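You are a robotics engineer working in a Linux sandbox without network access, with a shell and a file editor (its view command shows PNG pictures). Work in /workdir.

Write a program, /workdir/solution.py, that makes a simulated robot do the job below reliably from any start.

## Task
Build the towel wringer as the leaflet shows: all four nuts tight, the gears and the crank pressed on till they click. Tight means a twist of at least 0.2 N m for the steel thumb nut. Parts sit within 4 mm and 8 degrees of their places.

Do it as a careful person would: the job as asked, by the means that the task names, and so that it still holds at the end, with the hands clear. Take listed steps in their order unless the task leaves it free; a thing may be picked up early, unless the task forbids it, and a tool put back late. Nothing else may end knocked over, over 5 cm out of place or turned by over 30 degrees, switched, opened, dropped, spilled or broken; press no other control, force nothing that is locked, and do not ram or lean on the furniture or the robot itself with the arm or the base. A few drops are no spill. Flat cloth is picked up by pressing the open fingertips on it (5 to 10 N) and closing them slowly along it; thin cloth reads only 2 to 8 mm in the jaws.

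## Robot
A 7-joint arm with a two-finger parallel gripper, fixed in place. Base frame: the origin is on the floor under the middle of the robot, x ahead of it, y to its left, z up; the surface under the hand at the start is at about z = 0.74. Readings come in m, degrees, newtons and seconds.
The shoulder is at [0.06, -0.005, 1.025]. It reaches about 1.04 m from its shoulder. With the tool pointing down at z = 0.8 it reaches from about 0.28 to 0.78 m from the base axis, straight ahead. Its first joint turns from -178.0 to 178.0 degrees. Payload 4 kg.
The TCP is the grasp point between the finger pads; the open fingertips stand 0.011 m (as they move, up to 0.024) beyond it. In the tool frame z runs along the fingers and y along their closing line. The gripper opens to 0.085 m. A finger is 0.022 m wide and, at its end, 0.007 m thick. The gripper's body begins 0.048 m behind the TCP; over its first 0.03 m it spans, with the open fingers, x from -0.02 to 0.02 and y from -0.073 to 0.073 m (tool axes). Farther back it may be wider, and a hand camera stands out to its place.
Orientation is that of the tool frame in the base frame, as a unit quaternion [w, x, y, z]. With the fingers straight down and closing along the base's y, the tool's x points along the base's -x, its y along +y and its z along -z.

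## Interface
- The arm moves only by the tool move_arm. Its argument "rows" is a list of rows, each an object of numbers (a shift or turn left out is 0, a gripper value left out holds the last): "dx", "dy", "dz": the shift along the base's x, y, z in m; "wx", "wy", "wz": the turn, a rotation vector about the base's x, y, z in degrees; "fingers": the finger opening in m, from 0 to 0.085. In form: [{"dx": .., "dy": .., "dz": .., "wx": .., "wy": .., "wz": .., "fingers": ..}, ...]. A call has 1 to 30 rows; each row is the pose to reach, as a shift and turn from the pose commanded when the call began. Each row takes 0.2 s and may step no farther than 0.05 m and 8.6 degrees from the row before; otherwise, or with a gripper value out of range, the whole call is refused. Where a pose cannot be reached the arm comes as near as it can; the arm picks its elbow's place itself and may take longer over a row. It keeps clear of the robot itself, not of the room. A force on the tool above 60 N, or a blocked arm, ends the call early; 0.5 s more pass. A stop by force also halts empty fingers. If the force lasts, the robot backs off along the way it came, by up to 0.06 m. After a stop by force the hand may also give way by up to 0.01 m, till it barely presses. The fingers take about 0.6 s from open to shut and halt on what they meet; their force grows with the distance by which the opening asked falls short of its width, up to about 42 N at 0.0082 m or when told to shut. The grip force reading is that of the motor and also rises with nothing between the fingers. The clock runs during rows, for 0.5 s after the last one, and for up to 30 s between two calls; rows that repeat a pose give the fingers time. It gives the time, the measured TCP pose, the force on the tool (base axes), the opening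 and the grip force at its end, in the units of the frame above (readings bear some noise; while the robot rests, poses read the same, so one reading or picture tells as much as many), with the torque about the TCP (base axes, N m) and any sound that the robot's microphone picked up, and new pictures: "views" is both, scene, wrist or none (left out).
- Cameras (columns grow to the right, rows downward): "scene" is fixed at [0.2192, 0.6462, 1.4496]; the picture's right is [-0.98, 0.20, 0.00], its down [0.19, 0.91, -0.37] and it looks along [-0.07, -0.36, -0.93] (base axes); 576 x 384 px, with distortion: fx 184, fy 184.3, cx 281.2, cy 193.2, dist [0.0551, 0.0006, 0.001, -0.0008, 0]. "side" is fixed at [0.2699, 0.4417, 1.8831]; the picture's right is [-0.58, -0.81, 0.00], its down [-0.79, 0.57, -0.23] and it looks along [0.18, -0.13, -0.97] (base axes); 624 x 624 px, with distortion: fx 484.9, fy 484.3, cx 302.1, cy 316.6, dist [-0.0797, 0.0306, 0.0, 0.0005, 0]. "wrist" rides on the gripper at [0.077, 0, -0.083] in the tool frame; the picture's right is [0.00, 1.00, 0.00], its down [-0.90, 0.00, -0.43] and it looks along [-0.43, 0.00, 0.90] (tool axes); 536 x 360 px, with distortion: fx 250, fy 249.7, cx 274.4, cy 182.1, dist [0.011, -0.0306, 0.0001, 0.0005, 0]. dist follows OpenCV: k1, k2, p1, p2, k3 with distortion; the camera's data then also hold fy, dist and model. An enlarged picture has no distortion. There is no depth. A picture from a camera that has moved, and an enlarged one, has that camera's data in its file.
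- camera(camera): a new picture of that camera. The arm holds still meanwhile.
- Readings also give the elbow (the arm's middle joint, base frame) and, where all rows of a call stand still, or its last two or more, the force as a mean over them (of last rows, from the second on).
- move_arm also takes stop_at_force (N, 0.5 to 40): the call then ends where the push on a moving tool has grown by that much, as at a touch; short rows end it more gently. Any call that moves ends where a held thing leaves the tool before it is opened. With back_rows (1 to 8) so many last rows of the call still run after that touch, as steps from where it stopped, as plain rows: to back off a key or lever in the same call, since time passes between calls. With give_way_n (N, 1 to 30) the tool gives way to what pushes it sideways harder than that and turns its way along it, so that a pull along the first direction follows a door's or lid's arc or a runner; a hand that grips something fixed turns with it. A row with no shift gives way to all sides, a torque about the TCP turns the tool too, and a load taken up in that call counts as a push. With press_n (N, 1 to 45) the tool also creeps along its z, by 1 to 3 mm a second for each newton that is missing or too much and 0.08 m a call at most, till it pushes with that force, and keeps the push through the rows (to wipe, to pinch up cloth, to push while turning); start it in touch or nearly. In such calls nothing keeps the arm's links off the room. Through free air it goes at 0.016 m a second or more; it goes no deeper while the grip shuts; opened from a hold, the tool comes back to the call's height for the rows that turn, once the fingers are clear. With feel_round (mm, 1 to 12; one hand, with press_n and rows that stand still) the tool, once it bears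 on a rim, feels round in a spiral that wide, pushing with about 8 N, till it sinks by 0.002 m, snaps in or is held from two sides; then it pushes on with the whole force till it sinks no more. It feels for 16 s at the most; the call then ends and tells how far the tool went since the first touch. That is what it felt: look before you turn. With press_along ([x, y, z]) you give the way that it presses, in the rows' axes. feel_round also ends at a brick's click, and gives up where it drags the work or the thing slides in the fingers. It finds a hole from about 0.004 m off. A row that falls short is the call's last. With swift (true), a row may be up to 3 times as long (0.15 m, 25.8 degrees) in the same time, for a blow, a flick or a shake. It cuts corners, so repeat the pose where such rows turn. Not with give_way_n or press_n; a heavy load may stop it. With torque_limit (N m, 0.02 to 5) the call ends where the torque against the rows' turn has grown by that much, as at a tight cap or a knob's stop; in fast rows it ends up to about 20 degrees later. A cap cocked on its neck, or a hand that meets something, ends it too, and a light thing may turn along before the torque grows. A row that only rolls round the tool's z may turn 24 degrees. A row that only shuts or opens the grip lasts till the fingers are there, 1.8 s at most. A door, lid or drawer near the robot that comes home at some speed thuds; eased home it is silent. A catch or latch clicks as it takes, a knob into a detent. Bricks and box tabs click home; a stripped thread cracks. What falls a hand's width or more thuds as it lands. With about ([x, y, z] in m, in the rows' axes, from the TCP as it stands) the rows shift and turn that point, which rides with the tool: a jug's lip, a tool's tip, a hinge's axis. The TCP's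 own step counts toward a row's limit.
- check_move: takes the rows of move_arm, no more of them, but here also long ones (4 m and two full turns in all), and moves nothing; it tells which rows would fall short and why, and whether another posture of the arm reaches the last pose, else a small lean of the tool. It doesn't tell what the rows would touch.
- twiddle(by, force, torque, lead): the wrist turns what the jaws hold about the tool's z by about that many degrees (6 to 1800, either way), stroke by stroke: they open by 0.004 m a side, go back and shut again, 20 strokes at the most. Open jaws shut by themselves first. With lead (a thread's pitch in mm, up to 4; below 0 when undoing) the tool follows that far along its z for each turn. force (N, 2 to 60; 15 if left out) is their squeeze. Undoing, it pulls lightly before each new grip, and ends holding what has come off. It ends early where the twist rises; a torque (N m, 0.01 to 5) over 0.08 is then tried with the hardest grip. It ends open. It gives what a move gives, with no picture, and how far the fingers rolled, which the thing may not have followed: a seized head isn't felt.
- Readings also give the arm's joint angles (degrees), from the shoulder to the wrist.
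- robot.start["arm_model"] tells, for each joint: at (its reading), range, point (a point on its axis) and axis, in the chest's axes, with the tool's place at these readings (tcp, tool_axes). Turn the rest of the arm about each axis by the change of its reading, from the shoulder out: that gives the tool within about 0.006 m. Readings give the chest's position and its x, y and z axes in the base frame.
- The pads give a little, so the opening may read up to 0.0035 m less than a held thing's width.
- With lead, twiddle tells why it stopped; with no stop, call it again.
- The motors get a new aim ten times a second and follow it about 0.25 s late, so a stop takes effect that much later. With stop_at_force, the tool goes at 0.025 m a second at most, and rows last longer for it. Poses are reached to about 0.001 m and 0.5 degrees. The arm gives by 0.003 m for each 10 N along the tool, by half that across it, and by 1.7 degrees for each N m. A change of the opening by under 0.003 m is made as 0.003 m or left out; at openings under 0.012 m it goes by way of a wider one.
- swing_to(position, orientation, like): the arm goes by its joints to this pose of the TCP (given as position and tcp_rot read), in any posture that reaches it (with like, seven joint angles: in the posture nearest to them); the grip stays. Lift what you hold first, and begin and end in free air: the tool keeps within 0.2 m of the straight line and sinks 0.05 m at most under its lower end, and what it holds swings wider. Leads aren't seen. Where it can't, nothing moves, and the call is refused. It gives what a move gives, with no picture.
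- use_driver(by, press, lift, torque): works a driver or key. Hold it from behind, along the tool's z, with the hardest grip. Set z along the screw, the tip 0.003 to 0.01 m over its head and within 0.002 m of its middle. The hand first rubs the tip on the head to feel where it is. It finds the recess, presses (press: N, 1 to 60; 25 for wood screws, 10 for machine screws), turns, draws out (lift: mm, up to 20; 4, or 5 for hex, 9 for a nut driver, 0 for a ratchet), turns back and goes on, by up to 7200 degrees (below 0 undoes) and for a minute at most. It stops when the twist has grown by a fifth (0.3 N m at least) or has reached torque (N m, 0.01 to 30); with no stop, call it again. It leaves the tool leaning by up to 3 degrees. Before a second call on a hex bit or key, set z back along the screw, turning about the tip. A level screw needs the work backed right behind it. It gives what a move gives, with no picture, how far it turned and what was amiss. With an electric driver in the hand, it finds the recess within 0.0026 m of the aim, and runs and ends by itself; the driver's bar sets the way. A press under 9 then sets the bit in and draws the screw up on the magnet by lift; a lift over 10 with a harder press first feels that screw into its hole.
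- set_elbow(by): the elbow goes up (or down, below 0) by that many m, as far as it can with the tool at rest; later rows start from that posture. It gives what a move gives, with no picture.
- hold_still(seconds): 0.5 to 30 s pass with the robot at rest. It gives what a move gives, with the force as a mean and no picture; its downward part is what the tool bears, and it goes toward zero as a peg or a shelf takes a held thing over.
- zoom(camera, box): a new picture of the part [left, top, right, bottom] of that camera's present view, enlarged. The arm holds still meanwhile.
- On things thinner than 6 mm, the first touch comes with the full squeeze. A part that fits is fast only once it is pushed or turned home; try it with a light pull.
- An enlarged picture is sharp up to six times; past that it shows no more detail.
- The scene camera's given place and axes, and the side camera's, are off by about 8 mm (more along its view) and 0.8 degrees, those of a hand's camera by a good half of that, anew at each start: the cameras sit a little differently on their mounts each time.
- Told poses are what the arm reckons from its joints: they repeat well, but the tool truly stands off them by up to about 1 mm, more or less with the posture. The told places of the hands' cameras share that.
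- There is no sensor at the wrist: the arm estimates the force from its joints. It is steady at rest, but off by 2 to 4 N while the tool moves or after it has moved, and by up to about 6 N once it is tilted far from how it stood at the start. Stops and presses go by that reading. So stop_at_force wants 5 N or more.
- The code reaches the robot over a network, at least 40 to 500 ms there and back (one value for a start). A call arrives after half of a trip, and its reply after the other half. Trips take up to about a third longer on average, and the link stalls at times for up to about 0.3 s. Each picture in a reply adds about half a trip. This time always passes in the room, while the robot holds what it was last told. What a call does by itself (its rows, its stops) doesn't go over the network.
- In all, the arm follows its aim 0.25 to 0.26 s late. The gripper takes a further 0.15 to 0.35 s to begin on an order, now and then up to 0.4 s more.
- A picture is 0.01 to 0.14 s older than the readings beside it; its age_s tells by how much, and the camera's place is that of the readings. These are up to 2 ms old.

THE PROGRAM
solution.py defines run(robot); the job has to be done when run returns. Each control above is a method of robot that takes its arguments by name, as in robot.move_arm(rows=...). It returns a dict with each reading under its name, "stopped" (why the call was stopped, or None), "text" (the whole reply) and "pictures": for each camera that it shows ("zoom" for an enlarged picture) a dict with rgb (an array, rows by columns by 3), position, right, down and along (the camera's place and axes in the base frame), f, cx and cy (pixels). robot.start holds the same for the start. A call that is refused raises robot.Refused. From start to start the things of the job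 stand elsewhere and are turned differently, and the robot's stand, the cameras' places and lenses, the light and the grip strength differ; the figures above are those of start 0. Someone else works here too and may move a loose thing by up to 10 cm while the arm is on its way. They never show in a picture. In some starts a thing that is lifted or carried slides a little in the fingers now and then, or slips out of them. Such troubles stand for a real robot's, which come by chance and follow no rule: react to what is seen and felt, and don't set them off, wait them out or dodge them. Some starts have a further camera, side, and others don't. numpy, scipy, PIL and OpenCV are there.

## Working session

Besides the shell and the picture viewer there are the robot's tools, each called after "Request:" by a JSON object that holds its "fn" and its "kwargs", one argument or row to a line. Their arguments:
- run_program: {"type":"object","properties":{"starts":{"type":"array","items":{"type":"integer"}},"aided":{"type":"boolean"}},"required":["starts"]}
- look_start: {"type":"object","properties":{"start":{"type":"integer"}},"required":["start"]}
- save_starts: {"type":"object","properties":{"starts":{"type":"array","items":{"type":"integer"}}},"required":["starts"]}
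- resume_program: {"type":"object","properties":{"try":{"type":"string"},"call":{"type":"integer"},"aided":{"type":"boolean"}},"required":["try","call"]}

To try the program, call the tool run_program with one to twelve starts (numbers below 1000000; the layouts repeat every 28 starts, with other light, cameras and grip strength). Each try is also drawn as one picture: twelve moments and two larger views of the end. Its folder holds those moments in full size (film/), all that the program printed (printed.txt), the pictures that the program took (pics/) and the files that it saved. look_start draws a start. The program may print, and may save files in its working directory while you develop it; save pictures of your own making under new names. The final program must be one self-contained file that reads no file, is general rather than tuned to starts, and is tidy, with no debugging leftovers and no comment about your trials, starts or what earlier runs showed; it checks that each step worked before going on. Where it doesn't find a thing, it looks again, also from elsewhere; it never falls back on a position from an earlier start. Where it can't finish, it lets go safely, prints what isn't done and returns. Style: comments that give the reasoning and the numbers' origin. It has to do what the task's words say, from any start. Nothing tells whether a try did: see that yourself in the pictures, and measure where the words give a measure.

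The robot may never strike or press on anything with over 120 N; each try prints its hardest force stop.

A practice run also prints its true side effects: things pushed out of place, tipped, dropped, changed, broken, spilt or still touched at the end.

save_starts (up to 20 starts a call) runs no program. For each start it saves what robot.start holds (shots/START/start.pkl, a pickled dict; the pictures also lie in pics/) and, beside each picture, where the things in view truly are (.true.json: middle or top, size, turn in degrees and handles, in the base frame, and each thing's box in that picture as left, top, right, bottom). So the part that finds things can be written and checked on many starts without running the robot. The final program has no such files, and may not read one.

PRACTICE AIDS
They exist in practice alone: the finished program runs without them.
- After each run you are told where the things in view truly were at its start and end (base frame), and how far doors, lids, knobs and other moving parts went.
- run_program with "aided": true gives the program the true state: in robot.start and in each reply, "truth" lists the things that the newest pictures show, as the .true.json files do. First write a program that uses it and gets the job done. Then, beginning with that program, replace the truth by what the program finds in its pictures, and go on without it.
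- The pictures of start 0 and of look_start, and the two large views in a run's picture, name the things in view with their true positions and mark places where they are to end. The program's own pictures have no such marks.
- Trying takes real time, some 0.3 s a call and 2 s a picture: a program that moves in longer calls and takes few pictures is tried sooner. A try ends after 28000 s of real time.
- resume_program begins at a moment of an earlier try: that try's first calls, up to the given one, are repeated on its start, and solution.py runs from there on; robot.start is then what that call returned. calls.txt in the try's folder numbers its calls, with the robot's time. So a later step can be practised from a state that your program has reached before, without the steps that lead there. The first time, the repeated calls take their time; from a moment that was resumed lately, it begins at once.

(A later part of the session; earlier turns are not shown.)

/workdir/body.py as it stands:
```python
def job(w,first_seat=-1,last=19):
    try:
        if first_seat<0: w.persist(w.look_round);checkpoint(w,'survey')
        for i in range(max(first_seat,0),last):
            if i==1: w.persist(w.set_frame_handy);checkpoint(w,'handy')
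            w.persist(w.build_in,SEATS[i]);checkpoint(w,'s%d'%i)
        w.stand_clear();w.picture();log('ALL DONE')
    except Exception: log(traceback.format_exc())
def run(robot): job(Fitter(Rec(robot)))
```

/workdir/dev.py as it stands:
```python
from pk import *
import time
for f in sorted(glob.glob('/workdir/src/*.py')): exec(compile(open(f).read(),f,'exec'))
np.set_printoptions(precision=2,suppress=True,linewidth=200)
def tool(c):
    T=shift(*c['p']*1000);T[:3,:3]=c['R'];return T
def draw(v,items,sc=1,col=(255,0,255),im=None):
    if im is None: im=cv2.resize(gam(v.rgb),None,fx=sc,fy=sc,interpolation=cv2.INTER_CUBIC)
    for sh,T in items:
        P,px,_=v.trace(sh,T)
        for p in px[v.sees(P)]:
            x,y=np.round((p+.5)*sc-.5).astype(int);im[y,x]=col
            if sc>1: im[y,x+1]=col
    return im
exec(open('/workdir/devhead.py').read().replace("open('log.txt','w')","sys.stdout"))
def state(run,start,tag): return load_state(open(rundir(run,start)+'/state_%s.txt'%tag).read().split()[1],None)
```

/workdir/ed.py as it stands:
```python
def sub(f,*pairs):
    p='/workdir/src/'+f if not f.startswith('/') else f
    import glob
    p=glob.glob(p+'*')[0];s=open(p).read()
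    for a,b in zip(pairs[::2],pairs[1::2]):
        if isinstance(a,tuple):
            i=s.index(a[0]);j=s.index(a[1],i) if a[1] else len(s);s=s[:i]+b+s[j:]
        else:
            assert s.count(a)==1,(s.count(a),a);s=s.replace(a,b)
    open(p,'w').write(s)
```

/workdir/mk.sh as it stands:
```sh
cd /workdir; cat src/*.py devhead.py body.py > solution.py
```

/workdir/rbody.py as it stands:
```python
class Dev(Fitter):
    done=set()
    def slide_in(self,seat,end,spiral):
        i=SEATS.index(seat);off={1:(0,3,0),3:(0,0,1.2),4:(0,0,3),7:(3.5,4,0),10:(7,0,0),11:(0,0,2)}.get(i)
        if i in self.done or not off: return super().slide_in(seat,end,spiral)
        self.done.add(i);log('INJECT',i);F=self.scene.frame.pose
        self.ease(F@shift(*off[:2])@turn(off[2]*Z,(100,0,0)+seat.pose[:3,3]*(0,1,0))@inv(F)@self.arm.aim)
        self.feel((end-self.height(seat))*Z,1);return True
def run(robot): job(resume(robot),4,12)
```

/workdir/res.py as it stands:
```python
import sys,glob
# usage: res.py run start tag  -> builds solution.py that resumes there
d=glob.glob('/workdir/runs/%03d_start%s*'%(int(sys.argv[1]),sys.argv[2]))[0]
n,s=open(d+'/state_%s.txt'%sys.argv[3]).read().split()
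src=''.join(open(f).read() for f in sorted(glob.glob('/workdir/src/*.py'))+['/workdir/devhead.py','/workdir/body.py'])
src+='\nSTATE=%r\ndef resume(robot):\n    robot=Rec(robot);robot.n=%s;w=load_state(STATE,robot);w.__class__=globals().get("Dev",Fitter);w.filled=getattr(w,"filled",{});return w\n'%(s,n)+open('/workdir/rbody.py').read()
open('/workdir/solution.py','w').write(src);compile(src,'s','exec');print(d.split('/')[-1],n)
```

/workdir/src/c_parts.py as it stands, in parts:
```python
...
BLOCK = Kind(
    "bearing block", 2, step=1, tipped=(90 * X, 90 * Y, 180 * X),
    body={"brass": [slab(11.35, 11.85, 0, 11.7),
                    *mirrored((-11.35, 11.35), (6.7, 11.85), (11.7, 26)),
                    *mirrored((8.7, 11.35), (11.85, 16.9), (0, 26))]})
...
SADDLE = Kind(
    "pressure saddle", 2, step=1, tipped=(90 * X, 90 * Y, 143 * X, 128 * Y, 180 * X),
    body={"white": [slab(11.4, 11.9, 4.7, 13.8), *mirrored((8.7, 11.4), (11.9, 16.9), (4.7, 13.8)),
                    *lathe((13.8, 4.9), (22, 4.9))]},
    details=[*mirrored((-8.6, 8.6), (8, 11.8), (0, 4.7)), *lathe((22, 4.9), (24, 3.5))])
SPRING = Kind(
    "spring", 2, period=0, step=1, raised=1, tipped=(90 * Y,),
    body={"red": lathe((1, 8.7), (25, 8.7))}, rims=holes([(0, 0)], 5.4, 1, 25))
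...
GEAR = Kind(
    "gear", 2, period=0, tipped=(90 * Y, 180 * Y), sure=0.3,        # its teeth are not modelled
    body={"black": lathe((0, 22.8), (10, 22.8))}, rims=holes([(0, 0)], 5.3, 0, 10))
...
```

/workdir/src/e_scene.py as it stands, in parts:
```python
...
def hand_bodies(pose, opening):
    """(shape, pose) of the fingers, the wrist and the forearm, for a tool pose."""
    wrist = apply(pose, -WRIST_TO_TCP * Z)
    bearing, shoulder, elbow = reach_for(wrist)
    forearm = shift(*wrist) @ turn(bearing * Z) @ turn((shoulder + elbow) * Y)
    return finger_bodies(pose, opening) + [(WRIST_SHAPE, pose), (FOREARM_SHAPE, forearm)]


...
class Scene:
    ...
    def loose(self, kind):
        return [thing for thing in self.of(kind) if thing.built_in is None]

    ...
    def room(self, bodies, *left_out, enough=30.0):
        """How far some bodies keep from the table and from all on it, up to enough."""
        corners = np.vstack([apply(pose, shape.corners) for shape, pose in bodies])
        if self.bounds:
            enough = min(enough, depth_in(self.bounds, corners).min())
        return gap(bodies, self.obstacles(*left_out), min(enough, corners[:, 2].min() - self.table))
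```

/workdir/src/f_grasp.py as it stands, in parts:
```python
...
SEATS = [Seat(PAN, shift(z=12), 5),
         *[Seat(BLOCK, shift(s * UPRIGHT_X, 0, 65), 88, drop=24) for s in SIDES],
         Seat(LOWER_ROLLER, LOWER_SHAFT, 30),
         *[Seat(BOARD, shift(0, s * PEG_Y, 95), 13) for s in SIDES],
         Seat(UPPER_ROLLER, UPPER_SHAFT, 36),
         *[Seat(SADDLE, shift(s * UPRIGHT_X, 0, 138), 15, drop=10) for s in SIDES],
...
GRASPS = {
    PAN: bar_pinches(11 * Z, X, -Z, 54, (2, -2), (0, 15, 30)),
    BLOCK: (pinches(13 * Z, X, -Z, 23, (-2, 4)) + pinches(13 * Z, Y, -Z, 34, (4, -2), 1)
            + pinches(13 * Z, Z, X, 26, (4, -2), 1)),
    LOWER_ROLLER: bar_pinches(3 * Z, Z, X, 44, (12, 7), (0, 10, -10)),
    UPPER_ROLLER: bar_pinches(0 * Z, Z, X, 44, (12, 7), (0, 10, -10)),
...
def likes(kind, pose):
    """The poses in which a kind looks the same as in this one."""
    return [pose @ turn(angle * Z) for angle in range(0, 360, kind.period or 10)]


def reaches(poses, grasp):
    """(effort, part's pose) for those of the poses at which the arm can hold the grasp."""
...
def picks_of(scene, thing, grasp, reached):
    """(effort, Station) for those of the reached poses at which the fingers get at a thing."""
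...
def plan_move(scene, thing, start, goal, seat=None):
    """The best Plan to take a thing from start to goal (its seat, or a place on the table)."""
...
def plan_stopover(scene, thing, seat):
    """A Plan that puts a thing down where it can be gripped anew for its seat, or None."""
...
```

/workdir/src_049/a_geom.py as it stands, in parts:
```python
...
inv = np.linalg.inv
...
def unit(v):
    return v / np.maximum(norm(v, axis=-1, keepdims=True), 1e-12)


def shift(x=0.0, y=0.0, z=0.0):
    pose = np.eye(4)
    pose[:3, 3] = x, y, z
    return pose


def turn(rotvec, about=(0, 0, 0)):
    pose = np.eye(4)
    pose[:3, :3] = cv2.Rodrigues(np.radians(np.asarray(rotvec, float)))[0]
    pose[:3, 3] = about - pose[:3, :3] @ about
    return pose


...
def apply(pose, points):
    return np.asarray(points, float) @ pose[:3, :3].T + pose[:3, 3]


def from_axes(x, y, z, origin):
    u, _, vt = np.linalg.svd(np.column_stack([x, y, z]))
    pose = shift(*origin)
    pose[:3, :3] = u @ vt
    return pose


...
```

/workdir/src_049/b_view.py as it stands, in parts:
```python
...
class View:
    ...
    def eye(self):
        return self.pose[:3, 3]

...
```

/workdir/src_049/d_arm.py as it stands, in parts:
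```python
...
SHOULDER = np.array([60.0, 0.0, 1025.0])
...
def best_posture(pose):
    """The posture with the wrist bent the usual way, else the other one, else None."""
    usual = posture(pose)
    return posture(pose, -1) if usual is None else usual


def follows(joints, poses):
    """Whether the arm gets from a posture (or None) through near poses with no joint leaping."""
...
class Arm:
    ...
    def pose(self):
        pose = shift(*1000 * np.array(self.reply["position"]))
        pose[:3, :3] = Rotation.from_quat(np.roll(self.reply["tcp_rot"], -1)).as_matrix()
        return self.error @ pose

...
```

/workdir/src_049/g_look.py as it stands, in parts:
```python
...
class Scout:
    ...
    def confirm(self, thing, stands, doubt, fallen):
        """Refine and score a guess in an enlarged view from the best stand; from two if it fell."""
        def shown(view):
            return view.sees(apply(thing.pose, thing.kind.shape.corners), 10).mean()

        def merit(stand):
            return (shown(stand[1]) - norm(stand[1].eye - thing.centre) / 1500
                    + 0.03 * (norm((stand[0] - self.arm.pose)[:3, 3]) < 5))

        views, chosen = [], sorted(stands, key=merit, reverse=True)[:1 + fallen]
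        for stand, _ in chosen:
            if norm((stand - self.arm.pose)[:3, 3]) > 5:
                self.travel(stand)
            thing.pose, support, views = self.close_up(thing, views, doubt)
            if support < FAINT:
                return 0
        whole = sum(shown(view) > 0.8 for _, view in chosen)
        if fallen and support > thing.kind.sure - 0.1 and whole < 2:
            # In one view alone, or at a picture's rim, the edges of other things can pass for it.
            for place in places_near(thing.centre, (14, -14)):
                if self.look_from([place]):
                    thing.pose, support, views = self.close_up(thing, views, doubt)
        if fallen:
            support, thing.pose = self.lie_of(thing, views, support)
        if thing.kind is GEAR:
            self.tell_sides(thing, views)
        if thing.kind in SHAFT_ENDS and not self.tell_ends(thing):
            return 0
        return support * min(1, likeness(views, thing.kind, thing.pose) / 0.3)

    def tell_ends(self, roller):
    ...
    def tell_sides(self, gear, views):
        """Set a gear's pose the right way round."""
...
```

View /workdir/m.jpg

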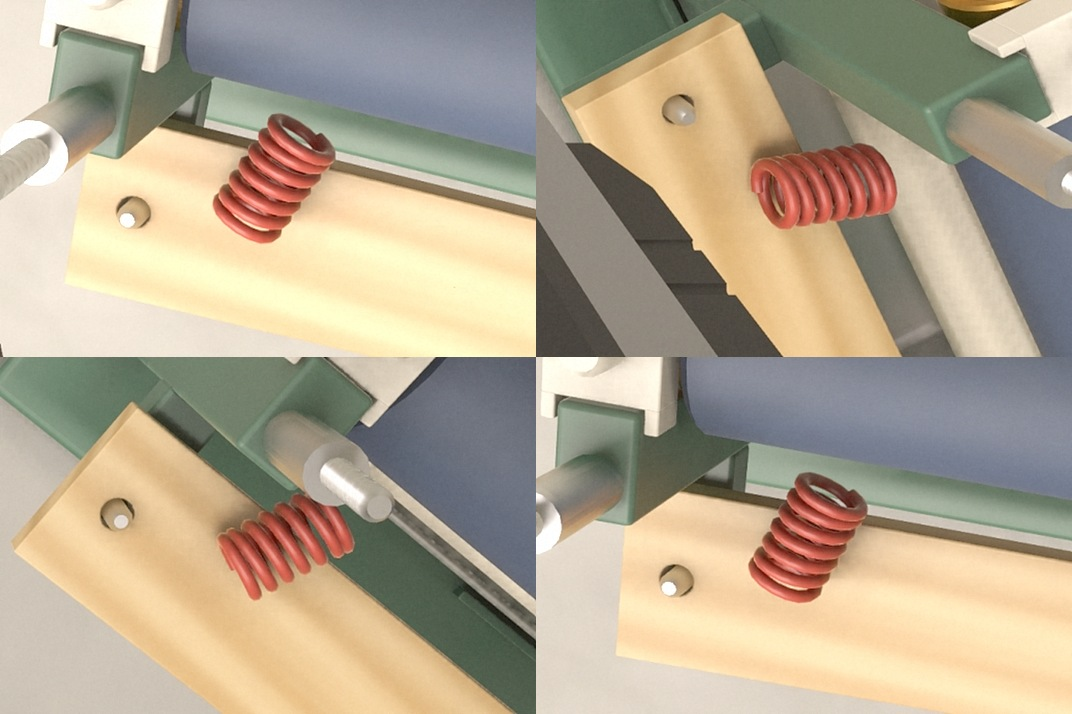

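```bash
cd /workdir && cat src/d_arm.py | sed -n 1,135p; cat > t.py <<'E'
exec(open('dev.py').read())
w=state(64,166,'s9');sc=w.scene
th=sc.loose(SPRING)[0]
o=np.array([470.44,157.78,851.85]);z=unit(np.array([459,163,851.85])-o)
for flip in (0,1):
  th.pose=from_axes(-Z,np.cross(z,-Z),z,o)@(turn(180*X,13*Z) if flip else np.eye(4))
  print(apply(inv(sc.frame.pose),th.centre))
  n=0
  for g in GRASPS[SPRING]:
    r=reaches(likes(SPRING,th.pose),g)
    ps=list(picks_of(sc,th,g,r))
    if ps: print(len(r),len(ps),g.pose[:3,2],(ps[0][1].pose@ps[0][1].tool)[:3,2],ps[0][0])
  t=time.time();pl=plan_stopover(sc,th,SEATS[10]);print(pl and pl.cost,time.time()-t)
  pl=plan_move(sc,th,th.pose,sc.frame.pose@SEATS[10].pose,SEATS[10]);print(pl and pl.cost,time.time()-t)
E
python t.py
```

```text
# ---------------------------------------------------------------------------------------------
# The arm and the hand.
# ---------------------------------------------------------------------------------------------

# The lengths follow from robot.start["arm_model"]; the limits are its ranges less a reserve.
SHOULDER = np.array([60.0, 0.0, 1025.0])
UPPER_ARM, OFFSET, FOREARM, WRIST_TO_TCP = 420.8, 11.8, 314.3, 309.5
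LINKS = (0 * Z, UPPER_ARM * Z - OFFSET * Y, OFFSET * Y, FOREARM * Z, 0 * Z, WRIST_TO_TCP * Z, 0 * Z)
JOINT_AXES = (Z, Y, -Z, Y, -Z, Y, -Z)
JOINT_LIMITS = np.array([93, 120, 170, 140, 167, 112, 167])     # the first: short of the mast
STRAIGHTEST_ELBOW = 12
STEEPEST_UPPER_ARM = 6      # upright, the first and third joints wander against each other

# The hand camera's nominal pose in the tool frame, for choosing where to look from.
CAMERA = from_axes(Y, (-0.903, 0, -0.429), (-0.429, 0, 0.903), (77, 0, -83))
FINGERS_DOWN = turn(180 * X)
WIDE_OPEN = 85


class Trouble(Exception):
    """A step did not work out; the message tells what was seen or felt."""


def fingertip(opening):
    """How far the fingertips stand beyond the TCP: they swing on links 57 mm long."""
    return 24 - 57.15 * (0.9945 - np.sqrt(1 - ((opening / 2 - 6) / 57.15) ** 2))


@lru_cache(maxsize=None)
def finger_shape(opening):
    tip, half = fingertip(opening), opening / 2
    return Shape([*mirrored((-11, 11), (half, half + 7.5), (tip - 38, tip)),
                  *mirrored((-8, 8), (half + 7, half + 15), (tip - 38, tip - 6)),
                  *mirrored((-14, 14), (half + 1, half + 32), (tip - 64, tip - 36)),
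                  *mirrored((-20, 20), (0.6 * half, 62 + 0.13 * opening), (-110, tip - 59)),
                  slab(20, 40, -110, -68)], step=5)


# The gripping faces of the open fingers, as the camera shows them.
PAD_FACES = Shape(mirrored((-11, 11), (42.85, 42.9), (-26.5, 10.9)), step=1)

# The gripper's base, the wrist, and the camera housings on it.
WRIST_SHAPE = Shape([*lathe((-90, 39), (-135, 39), (-135, 48), (-360, 48)),
                     Box((38, 100), (-13, 13), (-130, -80)), Box((38, 80), (-47, 47), (-176, -137)),
                     Box((-58, -37), (-20, 20), (-136, -80))], step=10)
# The forearm's lower half, in axes at the wrist; the rest of the arm stays above all things.
FOREARM_SHAPE = Shape(lathe((-180, 56), (-30, 48)), step=15)


def chain(joints):
    """The pose before each joint, and last the tool's."""
    poses = [shift(*SHOULDER)]
    for angle, axis, link in zip(joints, JOINT_AXES, LINKS):
        poses.append(poses[-1] @ turn(angle * axis) @ shift(*link))
    return poses[:-1] + [poses[-1] @ turn(180 * Z)]


def tool_pose(joints):
    return chain(joints)[-1]


def pose_error(joints, offsets):
    """What takes a told pose to the true one, if the joints stand offsets past their readings."""
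    return tool_pose(joints + offsets) @ inv(tool_pose(joints))


def allowed(joints):
    # Bent the other way, the wrist is kept near straight: getting farther takes a wide sweep.
    return (np.all(np.abs(joints) <= JOINT_LIMITS) and joints[1] > STEEPEST_UPPER_ARM
            and joints[3] > STRAIGHTEST_ELBOW and joints[5] > -45)


def reach_for(wrist):
    """The bearing and the shoulder's and elbow's angles that bring the wrist nearest to a point."""
    way = wrist - SHOULDER
    cos = np.clip((way @ way - UPPER_ARM ** 2 - FOREARM ** 2) / (2 * UPPER_ARM * FOREARM), -1, 1)
    shoulder = (heading((way[2], norm(way[:2])))
                - heading((UPPER_ARM + FOREARM * cos, FOREARM * np.sqrt(1 - cos ** 2))))
    return heading(way), shoulder, np.degrees(np.arccos(cos))


def posture(pose, bend=1):
    """Joint angles for a tool pose, elbow up and wrist bent to the side bend; None if none."""
    bearing, shoulder, elbow = reach_for(apply(pose, -WRIST_TO_TCP * Z))
    rest = (turn(bearing * Z) @ turn((shoulder + elbow) * Y))[:3, :3].T @ pose[:3, :3]
    joints = np.array([bearing, shoulder, 0, elbow, -heading(bend * rest[:, 2]),
                       bend * angle_between(rest[:, 2], Z), heading(bend * rest[2])])
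    return joints if allowed(joints) else None


def strain(joints):
    """How awkward a posture is: near a limit, with a stretched elbow or a straight wrist."""
    return (np.sum((joints / JOINT_LIMITS) ** 8) + max(0, 1.6 - joints[3] / 25)
            + max(0, 3 - abs(joints[5]) / 8) + 3 * (joints[5] < 0))


def best_posture(pose):
    """The posture with the wrist bent the usual way, else the other one, else None."""
    usual = posture(pose)
    return posture(pose, -1) if usual is None else usual


def follows(joints, poses):
    """Whether the arm gets from a posture (or None) through near poses with no joint leaping."""
    for pose in poses if joints is not None else ():
        before, joints = joints, posture(pose, np.sign(joints[5]) or 1)
        if joints is None or np.abs(joints - before).max() > 50:
            return False
    return joints is not None


def between(start, end, step, turn_step=8.0):
    """Poses evenly spaced on the straight way after start, up to end."""
    move, rotvec = end[:3, 3] - start[:3, 3], rotvec_of(end @ inv(start))
    count = max(1, int(np.ceil(max(norm(move) / step, norm(rotvec) / turn_step))))
    return [shift(*move * k / count) @ turn(rotvec * k / count, start[:3, 3]) @ start
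            for k in range(1, count + 1)]


def sweep(start, end):
    """Postures 2.5 degrees apart on the line in the joints from start to end."""
    return np.linspace(start, end, 2 + int(np.abs(end - start).max() / 2.5))


class Arm:
    """The robot's calls, in mm and poses.

    Rows count from the pose last commanded, which is not told, and round which the arm scatters
    by 0.3 mm. It is kept in aim: taken from the reading where the robot has set it itself, and
    then bettered by the mean of further readings.
    """

    def __init__(self, robot):
[-68.64 -47.14 111.5 ]
None 173.182950258255
None 175.54448175430298
[-68.64 -47.14 111.5 ]
None 175.27765440940857
None 177.5059003829956
```

```bash
cd /workdir && cat > t.py <<'E'
exec(open('dev.py').read())
w=state(64,166,'s9');sc=w.scene
th=sc.loose(SPRING)[0]
o=np.array([470.44,157.78,851.85]);z=unit(np.array([459,163,851.85])-o)
th.pose=from_axes(-Z,np.cross(z,-Z),z,o)
rows=[]
for g in GRASPS[SPRING]:
    for e,p in reaches(likes(SPRING,th.pose),g):
      for skew in (0,12,-12,24,-24):
        T=turn(skew*Z,apply(p,g.point))@p@g.pose
        r=sc.room(hand_bodies(T,g.width+5+abs(skew)/2),th,enough=8)
        if r>0: rows.append((abs(skew),-r,skew,T[:3,2],T[2,1],follows(best_posture(T),[T@shift(z=-60*s) for s in (.3,.6,1)]),best_posture(T).round()))
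for sk in (0,12,24):
  for r in sorted([r for r in rows if r[0]==sk],key=second)[:7]:print(*[np.round(x,2) for x in r[1:]])
E
time python t.py
```

```text
Traceback (most recent call last):
  File "/workdir/t.py", line 12, in <module>
    if r>0: rows.append((abs(skew),-r,skew,T[:3,2],T[2,1],follows(best_posture(T),[T@shift(z=-60*s) for s in (.3,.6,1)]),best_posture(T).round()))
                                                                                                                         ^^^^^^^^^^^^^^^^^^^^^
AttributeError: 'NoneType' object has no attribute 'round'

real	0m3.256s
user	0m5.049s
sys	0m0.121s
```

```bash
cd /workdir && sed -i 's/if r>0:/if r>0 and best_posture(T) is not None:/' t.py; python t.py; cat src/e_scene.py
```

```text
# ---------------------------------------------------------------------------------------------
# What stands where, and the ways between.
# ---------------------------------------------------------------------------------------------

class Thing:
    """One part of the kit, where it is believed to be."""

    def __init__(self, kind, pose):
        self.kind, self.pose = kind, pose
        self.built_in = None        # its pose in the frame's axes, once it is there
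        self.barred = []            # tool poses at which the hand failed to get at it

    @property
    def centre(self):
        return apply(self.pose, self.kind.shape.centre)

    @property
    def body(self):
        return self.kind.shape, self.pose

    def bars(self, tool):
        return any(norm(rotvec_of(tool @ inv(other))) < 25 and norm((tool - other)[:3, 3]) < 14
                   for other in self.barred)


def gap(bodies, others, enough=30.0):
    """The least distance between two lists of (shape, pose), up to enough."""
    for one, two in itertools.product(bodies, others):
        apart = norm(apply(one[1], one[0].centre) - apply(two[1], two[0].centre))
        if apart < one[0].radius + two[0].radius + max(enough, 0):
            for (shape, pose), (other, other_pose) in ((one, two), (two, one)):
                points = apply(inv(pose) @ other_pose, other.feelers)
                near = np.all(np.abs(points - shape.centre) < shape.half + max(enough, 0), axis=1)
                if near.any():
                    enough = min(enough, shape.distance(points[near]).min())
    return enough


def depth_in(outline, points):
    """How far inside a convex outline on the table each point is."""
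    return -np.max(points[:, :2] @ outline.equations[:, :2].T + outline.equations[:, 2], axis=1)


def finger_bodies(pose, opening):
    return [(finger_shape(round(opening)), pose)]


def hand_bodies(pose, opening):
    """(shape, pose) of the fingers, the wrist and the forearm, for a tool pose."""
    wrist = apply(pose, -WRIST_TO_TCP * Z)
    bearing, shoulder, elbow = reach_for(wrist)
    forearm = shift(*wrist) @ turn(bearing * Z) @ turn((shoulder + elbow) * Y)
    return finger_bodies(pose, opening) + [(WRIST_SHAPE, pose), (FOREARM_SHAPE, forearm)]


def around_shoulder(bearing, radius, height):
    return apply(turn(bearing * Z), (radius, 0, height)) + SHOULDER * (1, 1, 0)


def from_shoulder(point):
    """A point's bearing and level distance from the shoulder."""
    return heading(point - SHOULDER), norm((point - SHOULDER)[:2])


def looking(eye, target, roll=0):
    """The tool pose for a look from eye at target; unrolled, the camera is on the far side."""
    along = unit(target - eye)
    right = unit(np.cross(np.cross(along, np.cross(eye - SHOULDER, Z)), along))
    return from_axes(right, np.cross(along, right), along, eye) @ turn(roll * Z) @ inv(CAMERA)


def raised(pose, height, bend, aside):
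    """Postures for a pose taken to a height: straight up first, then by up to aside mm off that."""
    out = unit((apply(pose, -WRIST_TO_TCP * Z) - SHOULDER) * (1, 1, 0))
    ways = [0 * out, -10 * out] + [far * apply(turn(angle * Z), out) for far in (25, 50, 90, 150)
                                   for angle in (180, 0, 135, -135, 90, -90) if far <= aside]
    for way in ways if height > pose[2, 3] else ways[:1]:
        joints = posture(shift(*way[:2], max(0, height - pose[2, 3])) @ pose, bend)
        if joints is not None:
            yield joints


class Scene:
    """The table and all that is known to be on it."""

    def __init__(self):
        self.table = 740.0      # as told; measured once the frame is found
        self.things = []
        # (shape, pose) of the robot's column, and later of the racks and of the leaflet's prop
        self.fixtures = [(Shape(lathe((-285, 120), (150, 120)), step=20), shift(*SHOULDER))]
        self.frame = None
        self.extent = None      # the outline of where the kit lay at first
        self.bounds = None      # the outline that the hand keeps within, for fear of walls

    def fence(self):
        centres = np.array([thing.centre for thing in self.things])
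        self.extent = ConvexHull(np.vstack([ring(at, Z, 1, np.inf)[0] for at in centres])[:, :2])
        self.bounds = ConvexHull(np.vstack([ring(SHOULDER, Z, 420, 50)[0]] + [
            ring(at, Z, 160, 50)[0] for at in centres])[:, :2])

    def of(self, kind):
        return [thing for thing in self.things if thing.kind is kind]

    def loose(self, kind):
        return [thing for thing in self.of(kind) if thing.built_in is None]

    def bodies(self, *left_out):
        return [thing.body for thing in self.things if thing not in left_out]

    def obstacles(self, *left_out):
        return self.bodies(*left_out) + self.fixtures

    def move(self, thing, pose):
        thing.pose = pose
        for other in self.things:
            if thing is self.frame and other.built_in is not None:
                other.pose = pose @ other.built_in

    def admits(self, thing):
        """Whether a new thing's place is not taken by a known one."""
        if thing.kind is LEAFLET and (self.frame.centre - thing.centre) @ thing.pose[:3, 2] < 0:
            return False        # it faces the work
        others = self.bodies() + self.fixtures * (thing.kind not in FIXTURES)
        return (gap([thing.body], others, 1) > -2
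                and all(norm(thing.centre - other.centre) > 12 for other in self.things))

    def screens(self, thing, pose, tool, camera=CAMERA):
        """Whether other things hide much of a thing at a pose from the camera on the tool."""
        eye, points = apply(tool, camera[:3, 3]), apply(pose, thing.kind.rough.points)
        return np.mean(np.any([shape.hides(apply(inv(at), eye), apply(inv(at), points), 1.0)
                               for shape, at in self.bodies(thing)], axis=0)) > 0.4

    def room(self, bodies, *left_out, enough=30.0):
        """How far some bodies keep from the table and from all on it, up to enough."""
        corners = np.vstack([apply(pose, shape.corners) for shape, pose in bodies])
        if self.bounds:
            enough = min(enough, depth_in(self.bounds, corners).min())
        return gap(bodies, self.obstacles(*left_out), min(enough, corners[:, 2].min() - self.table))Traceback (most recent call last):
  File "/workdir/t.py", line 14, in <module>
    for r in sorted([r for r in rows if r[0]==sk],key=second)[:7]:print(*[np.round(x,2) for x in r[1:]])
                                                                          ~~~~~~~~^^^^^
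    return _wrapfunc(a, 'round', decimals=decimals, out=out)
    return _wrapit(obj, method, *args, **kwds)
    result = getattr(arr, method)(*args, **kwds)
numpy._core._exceptions._UFuncOutputCastingError: Cannot cast ufunc 'multiply' output from dtype('float64') to dtype('bool') with casting rule 'same_kind'
```

```bash
cd /workdir && sed -i 's/np.round(x,2)/np.round(x*1.0,2)/' t.py; python t.py
```

```text
-0.99 0.0 [ 0.64 -0.29 -0.71] -0.0 1.0 [  55.   31.    0.  130.   81.   45. -153.]
-0.99 0.0 [ 0.64 -0.29 -0.71] 0.0 1.0 [ 55.  31.   0. 130.  81.  45.  27.]
-0.99 0.0 [ 0.64 -0.29 -0.71] -0.0 1.0 [  55.   31.    0.  130.   81.   45. -153.]
-0.99 0.0 [ 0.64 -0.29 -0.71] 0.0 1.0 [ 55.  31.   0. 130.  81.  45.  27.]
-0.86 0.0 [ 0.52 -0.07 -0.85] 0.17 1.0 [ 40.  21.   0. 132.  80.  23.  39.]
-0.86 0.0 [ 0.52 -0.07 -0.85] -0.17 1.0 [  40.   21.    0.  132.   80.   23. -141.]
-0.86 0.0 [ 0.52 -0.07 -0.85] -0.17 1.0 [  40.   21.    0.  132.   80.   23. -141.]
-3.27 12.0 [ 0.49 -0.11 -0.87] -0.0 1.0 [  40.   22.    0.  129.   68.   25. -115.]
-3.27 12.0 [ 0.49 -0.11 -0.87] 0.0 1.0 [ 40.  22.   0. 129.  68.  25.  65.]
-3.27 12.0 [ 0.49 -0.11 -0.87] -0.0 1.0 [  40.   22.    0.  129.   68.   25. -115.]
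-3.27 12.0 [ 0.49 -0.11 -0.87] 0.0 1.0 [ 40.  22.   0. 129.  68.  25.  65.]
-1.78 12.0 [ 0.69 -0.15 -0.71] -0.0 1.0 [  52.   29.    0.  138.  102.   41. -162.]
-1.78 12.0 [ 0.69 -0.15 -0.71] 0.0 1.0 [ 52.  29.   0. 138. 102.  41.  18.]
-1.78 12.0 [ 0.69 -0.15 -0.71] 0.0 1.0 [ 52.  29.   0. 138. 102.  41.  18.]
-3.09 24.0 [ 0.5  -0.   -0.87] -0.0 1.0 [  35.   20.    0.  133.   83.   17. -115.]
-3.09 24.0 [ 0.5  -0.   -0.87] 0.0 1.0 [ 35.  20.   0. 133.  83.  17.  65.]
-3.09 24.0 [ 0.5  -0.   -0.87] 0.0 1.0 [ 35.  20.   0. 133.  83.  17.  65.]
-3.09 24.0 [ 0.5  -0.   -0.87] -0.0 1.0 [  35.   20.    0.  133.   83.   17. -115.]
-2.16 24.0 [ 0.26 -0.17 -0.95] 0.17 1.0 [ 35.  25.   0. 114.  28.  38. -56.]
-2.16 24.0 [ 0.26 -0.17 -0.95] -0.17 1.0 [ 35.  25.   0. 114.  28.  38. 124.]
-2.16 24.0 [ 0.26 -0.17 -0.95] 0.17 1.0 [ 35.  25.   0. 114.  28.  38. -56.]
```

```bash
cd /workdir && python - <<'E'
from ed import sub
sub('f_',"""    skews = (0, 12, -12, 24, -24) if thing.kind in (BLOCK, SADDLE) else (0,)
""","""    lying = thing.kind is SPRING and any(abs(pose[2, 2]) < 0.5 for _, pose in reached)
    skews = (0, 12, -12, 24, -24) if lying or thing.kind in (BLOCK, SADDLE) else (0,)
""",
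"""    kind = thing.kind

    def by_way_of(rests, onward):""","""    kind = thing.kind
    if not any(any(picks_of(scene, thing, grasp, reaches(likes(kind, thing.pose), grasp)))
               for grasp in GRASPS[kind]):
        return None

    def by_way_of(rests, onward):""")
E
cat > t.py <<'E'
exec(open('dev.py').read())
w=state(64,166,'s9');sc=w.scene
th=sc.loose(SPRING)[0]
o=np.array([470.44,157.78,851.85]);z=unit(np.array([459,163,851.85])-o)
for flip in (0,1):
  th.pose=from_axes(-Z,np.cross(z,-Z),z,o)@(turn(180*X,13*Z) if flip else np.eye(4))
  t=time.time();pl=plan_stopover(sc,th,SEATS[10]);print(pl and (pl.cost,pl.place.pose[2]),time.time()-t)
  pl=plan_move(sc,th,th.pose,sc.frame.pose@SEATS[10].pose,SEATS[10]);print(pl and pl.cost,time.time()-t)
E
python t.py
```

```text
(np.float64(10.366436008214656), array([  0.  ,   0.  ,   1.  , 739.35])) 60.94479179382324
10.74208963436601 71.91443181037903
(np.float64(9.976839181793055), array([  0.  ,  -1.  ,   0.  , 749.05])) 224.10575938224792
None 233.8097107410431
```

```bash
cd /workdir && python - <<'E'
from ed import sub
sub('g_',"""        if thing.kind is GEAR:
            self.tell_sides(thing, views)
""","""        if thing.kind is GEAR:
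            self.tell_sides(thing, views)
        # A spring's ends are alike; it is stood up most easily with the nearer one as its top.
        if thing.kind is SPRING and thing.pose[:3, 2] @ (SHOULDER - thing.centre) < 0:
            thing.pose = thing.pose @ turn(180 * X, SPRING.shape.centre)
""")
E
sed -i 's/job(resume(robot),4,12)/job(resume(robot),10,19)/; s/11:(0,0,2)/11:(0,0,2),12:(3,0,0)/' rbody.py; python res.py 64 166 s9
```

```text
064_start166 499
```

Request:
{"fn": "resume_program", "kwargs": {
  "try": "064_start166",
  "call": 499
}}

```text
start 166: the program ran to its end; ended at 2678 s after 690 calls; force stops 0; side effects: none; picture: runs/065_start166/film.png
truly, at the start (base frame, m): wringer frame middle [0.503, 0.093, 0.841], turned -92.0 degrees; drip pan middle [0.352, 0.093, 0.751], turned -87.0 degrees; bearing block middle [0.546, -0.446, 0.753], turned -106.0 degrees; pressure saddle middle [0.331, -0.244, 0.752], turned -72.0 degrees; coil spring middle [0.485, -0.069, 0.753], turned 155.0 degrees; bearing block middle [0.412, -0.097, 0.753], turned 33.0 degrees; pressure saddle middle [0.475, -0.403, 0.752], turned -67.0 degrees; coil spring middle [0.307, -0.387, 0.753], turned -80.0 degrees; lower roller middle [0.35, 0.385, 0.768], turned 161.0 degrees; upper roller middle [0.429, 0.367, 0.768], turned 160.0 degrees; feed board middle [0.537, 0.37, 0.762], turned -90.0 degrees; feed board middle [0.613, 0.37, 0.762], turned -90.0 degrees; bridge middle [0.645, -0.269, 0.762], turned -94.0 degrees; steel thumb nut middle [0.555, -0.139, 0.747], turned 75.0 degrees; steel thumb nut middle [0.459, -0.187, 0.747], turned 35.0 degrees; steel thumb nut middle [0.315, -0.045, 0.747], turned 164.0 degrees
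truly, at the end (base frame, m): wringer frame middle [0.503, 0.093, 0.841], turned -92.0 degrees; drip pan middle [0.504, 0.092, 0.763], turned 88.0 degrees; bearing block middle [0.499, -0.007, 0.818], turned 88.0 degrees; pressure saddle middle [0.507, 0.193, 0.89], turned -92.0 degrees; coil spring middle [0.508, 0.193, 0.905], turned -39.0 degrees; bearing block middle [0.506, 0.193, 0.818], turned 88.0 degrees; pressure saddle middle [0.499, -0.007, 0.89], turned -92.0 degrees; coil spring middle [0.5, -0.007, 0.905], turned -53.0 degrees; lower roller middle [0.502, 0.079, 0.823], turned 178.0 degrees; upper roller middle [0.503, 0.088, 0.866], turned 178.0 degrees; feed board middle [0.569, 0.09, 0.839], turned 88.0 degrees; feed board middle [0.437, 0.095, 0.839], turned -92.0 degrees; bridge middle [0.503, 0.092, 0.924], turned -92.0 degrees; steel thumb nut middle [0.471, -0.006, 0.935], turned -177.0 degrees; steel thumb nut middle [0.527, -0.008, 0.935], turned 43.0 degrees; steel thumb nut middle [0.535, 0.191, 0.935], turned -86.0 degrees
```

```bash
cd /workdir; grep -nE 'INJECT|NOT SEATED|checkpoint|TROUBLE|^take|^stopover|Error|Trouble|ALL DONE|nut at' runs/065_start166/log.txt | cut -c1-130
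```

```text
1:take spring 1.1 [484.29 -68.37 753.35] [  0.   -10.62  31.4 ] [ 0.    0.5  -0.87] 14.0 0
35:INJECT 10
56:NOT SEATED [14.64  3.5  24.55] [ -2.83 -82.95   0.32] 0.25826376808079576
124:TROUBLE it is not in its place
125:stopover [388.27 263.45 749.05]
126:take spring 3.7 [409.72 166.53 749.05] [ 0.   24.39 19.53] [ 0.   -0.97 -0.26] 14.0 0
156:stopover [ 435.88 -136.81  739.35]
157:take spring 3.2 [390.78 276.03 749.05] [  0.   -21.87  25.62] [ 0.    0.87 -0.5 ] 14.0 0
186:take spring 0.2 [ 435.73 -136.1   752.35] [ 0.    0.   34.25] [ 0.  0. -1.] 14.0 0
230:== checkpoint s10 call 650 real 316
231:take bridge 1.3 [ 644.35 -268.75  762.35] [28.    0.   19.43] [ 0.  0. -1.] 14.0 0
266:INJECT 11
285:NOT SEATED [-2.35  0.12 10.86] [ 6.19 -0.14  0.9 ] 0.7484540915478689
286:TROUBLE it is not in its place
287:take bridge 0.8 [500.03  92.56 935.18] [-7.72  0.   17.37] [ 0.5   0.   -0.87] 14.0 0
333:== checkpoint s11 call 713 real 433
334:take thumb nut 0.1 [ 450.84 -350.2   747.85] [ 0.    0.   28.41] [ 0.  0. -1.] 14.0 0
363:INJECT 12
373:nut at [ 0.68 -2.03  9.49] 0.2136303352638707
388:TROUBLE it is not in its place
389:take thumb nut 0.2 [ 458.81 -186.42  747.85] [ 0.    0.   28.41] [ 0.  0. -1.] 14.0 0
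430:nut at [-0.17 -0.28  5.64] 0.7378494823887349
467:nut at [-0.33 -0.38 -0.63] 0.7375730295864423
469:== checkpoint s12 call 808 real 672
470:take thumb nut 0.7 [ 554.62 -138.4   747.85] [ 0.    0.   28.41] [ 0.  0. -1.] 14.0 0
494:TROUBLE it was no longer where it had been seen
495:take thumb nut 0.3 [ 533.81 -157.33  747.85] [ 0.    0.   28.41] [ 0.  0. -1.] 14.0 0
535:nut at [-0.24 -0.45  5.32] 0.7312107087089197
569:nut at [-0.27 -0.42 -0.48] 0.7111429640968654
571:== checkpoint s13 call 882 real 893
572:stopover [ 529.23 -340.92  740.35]
573:take thumb nut 0.8 [314.21 -43.86 747.85] [ 0.   -1.4  27.77] [ 0.    0.26 -0.97] 14.0 0
607:take thumb nut 0.0 [ 529.92 -340.97  747.85] [ 0.    0.   28.41] [ 0.  0. -1.] 14.0 0
648:nut at [ 0.14 -0.12  5.44] 0.7733538779125545
682:nut at [ 0.01  0.08 -0.5 ] 0.7046097815411704
684:== checkpoint s14 call 964 real 1153
685:stopover [ 625.77 -127.92  752.75]
686:take thumb nut 3.8 [ 601.23 -167.99  747.85] [  0.  -13.8 -11.3] [0.   0.71 0.71] 14.0 0
719:stopover [ 529.23 -340.92  740.35]
720:take thumb nut 4.4 [ 623.58 -120.15  752.75] [  0.   -19.41  24.21] [ 0.    0.87 -0.5 ] 14.0 0
754:take thumb nut 0.1 [ 530.02 -341.9   747.85] [ 0.    0.   28.41] [ 0.  0. -1.] 14.0 0
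796:nut at [ 0.09 -0.41  5.18] 0.7280947531962294
830:nut at [-0.12 -0.53 -0.76] 0.7055543678684217
832:== checkpoint s15 call 1069 real 1573
833:take gear 1.9 [ 541.01 -200.21  745.35] [ 0.    1.7  26.28] [ 0.   -0.26 -0.97] 14.0 0
886:== checkpoint s16 call 1102 real 1649
887:take gear 2.7 [ 288.34 -172.35  745.35] [ 0.    1.7  26.28] [ 0.   -0.26 -0.97] 14.0 0
934:== checkpoint s17 call 1131 real 1708
935:stopover [ 436.79 -299.72  740.35]
936:take crank 9.1 [ 416.94 -270.14  750.42] [61.   25.33 36.79] [ 0.   -0.97 -0.26] 14.0 0
971:take crank 1.8 [ 431.03 -269.99  768.16] [-1.46  0.   28.38] [ 0.26  0.   -0.97] 14.0 0
1020:== checkpoint s18 call 1185 real 1825
1026:ALL DONE
```

View /workdir/runs/065_start166/film.png

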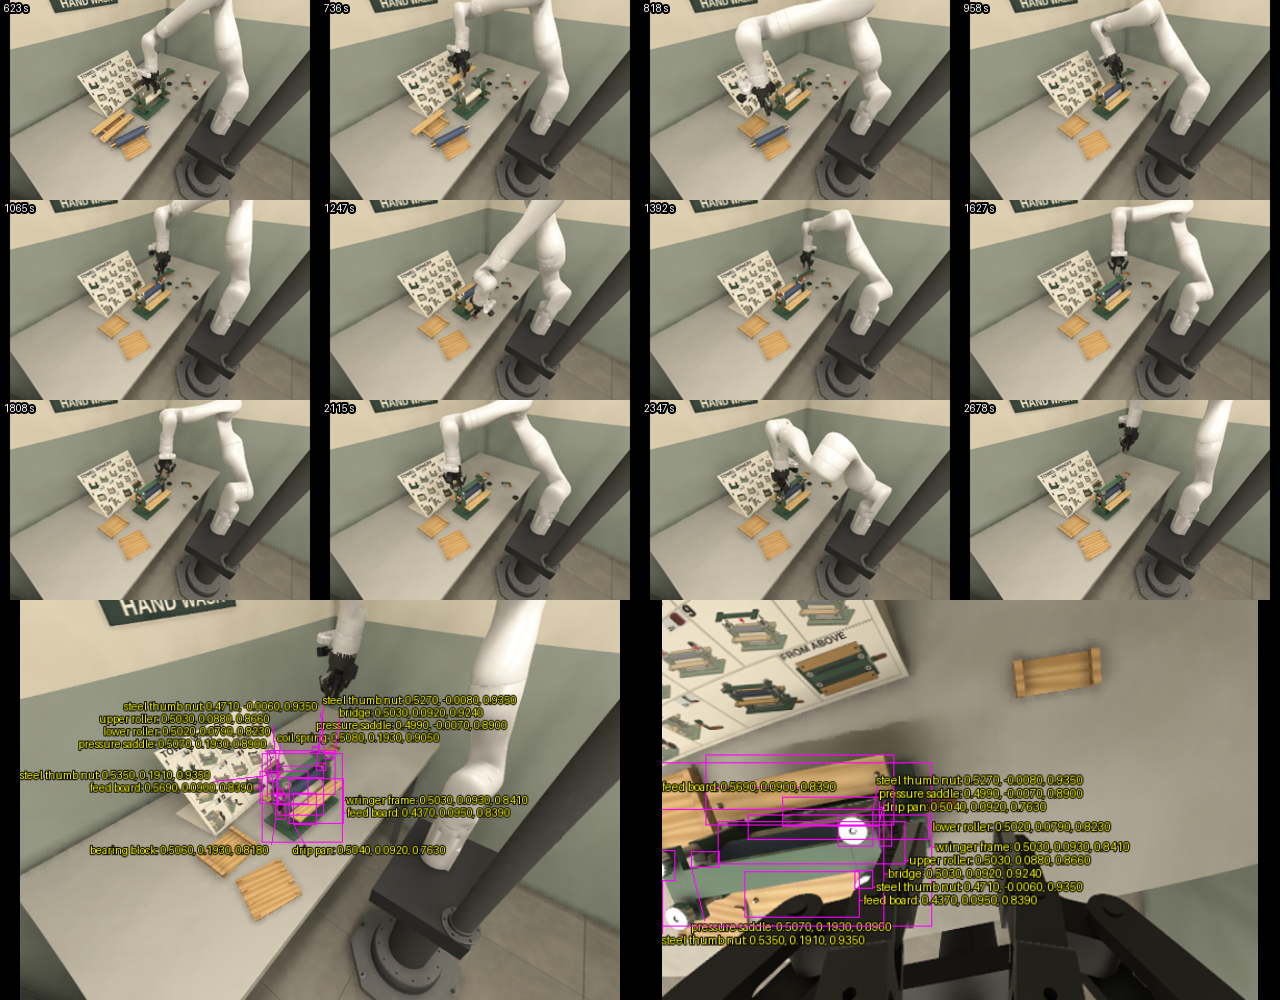

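```bash
cd /workdir && rm -rf src_065 && cp -r src src_065 && echo 'def run(robot): job(resume(robot),18,19)' > rbody.py && sh mk.sh && python -c "compile(open('solution.py').read(),'s','exec')" && df -h /workdir | tail -1; pgrep -fa python | head
```

```text
/dev/vda        252G  6.9G   75G   9% /
```

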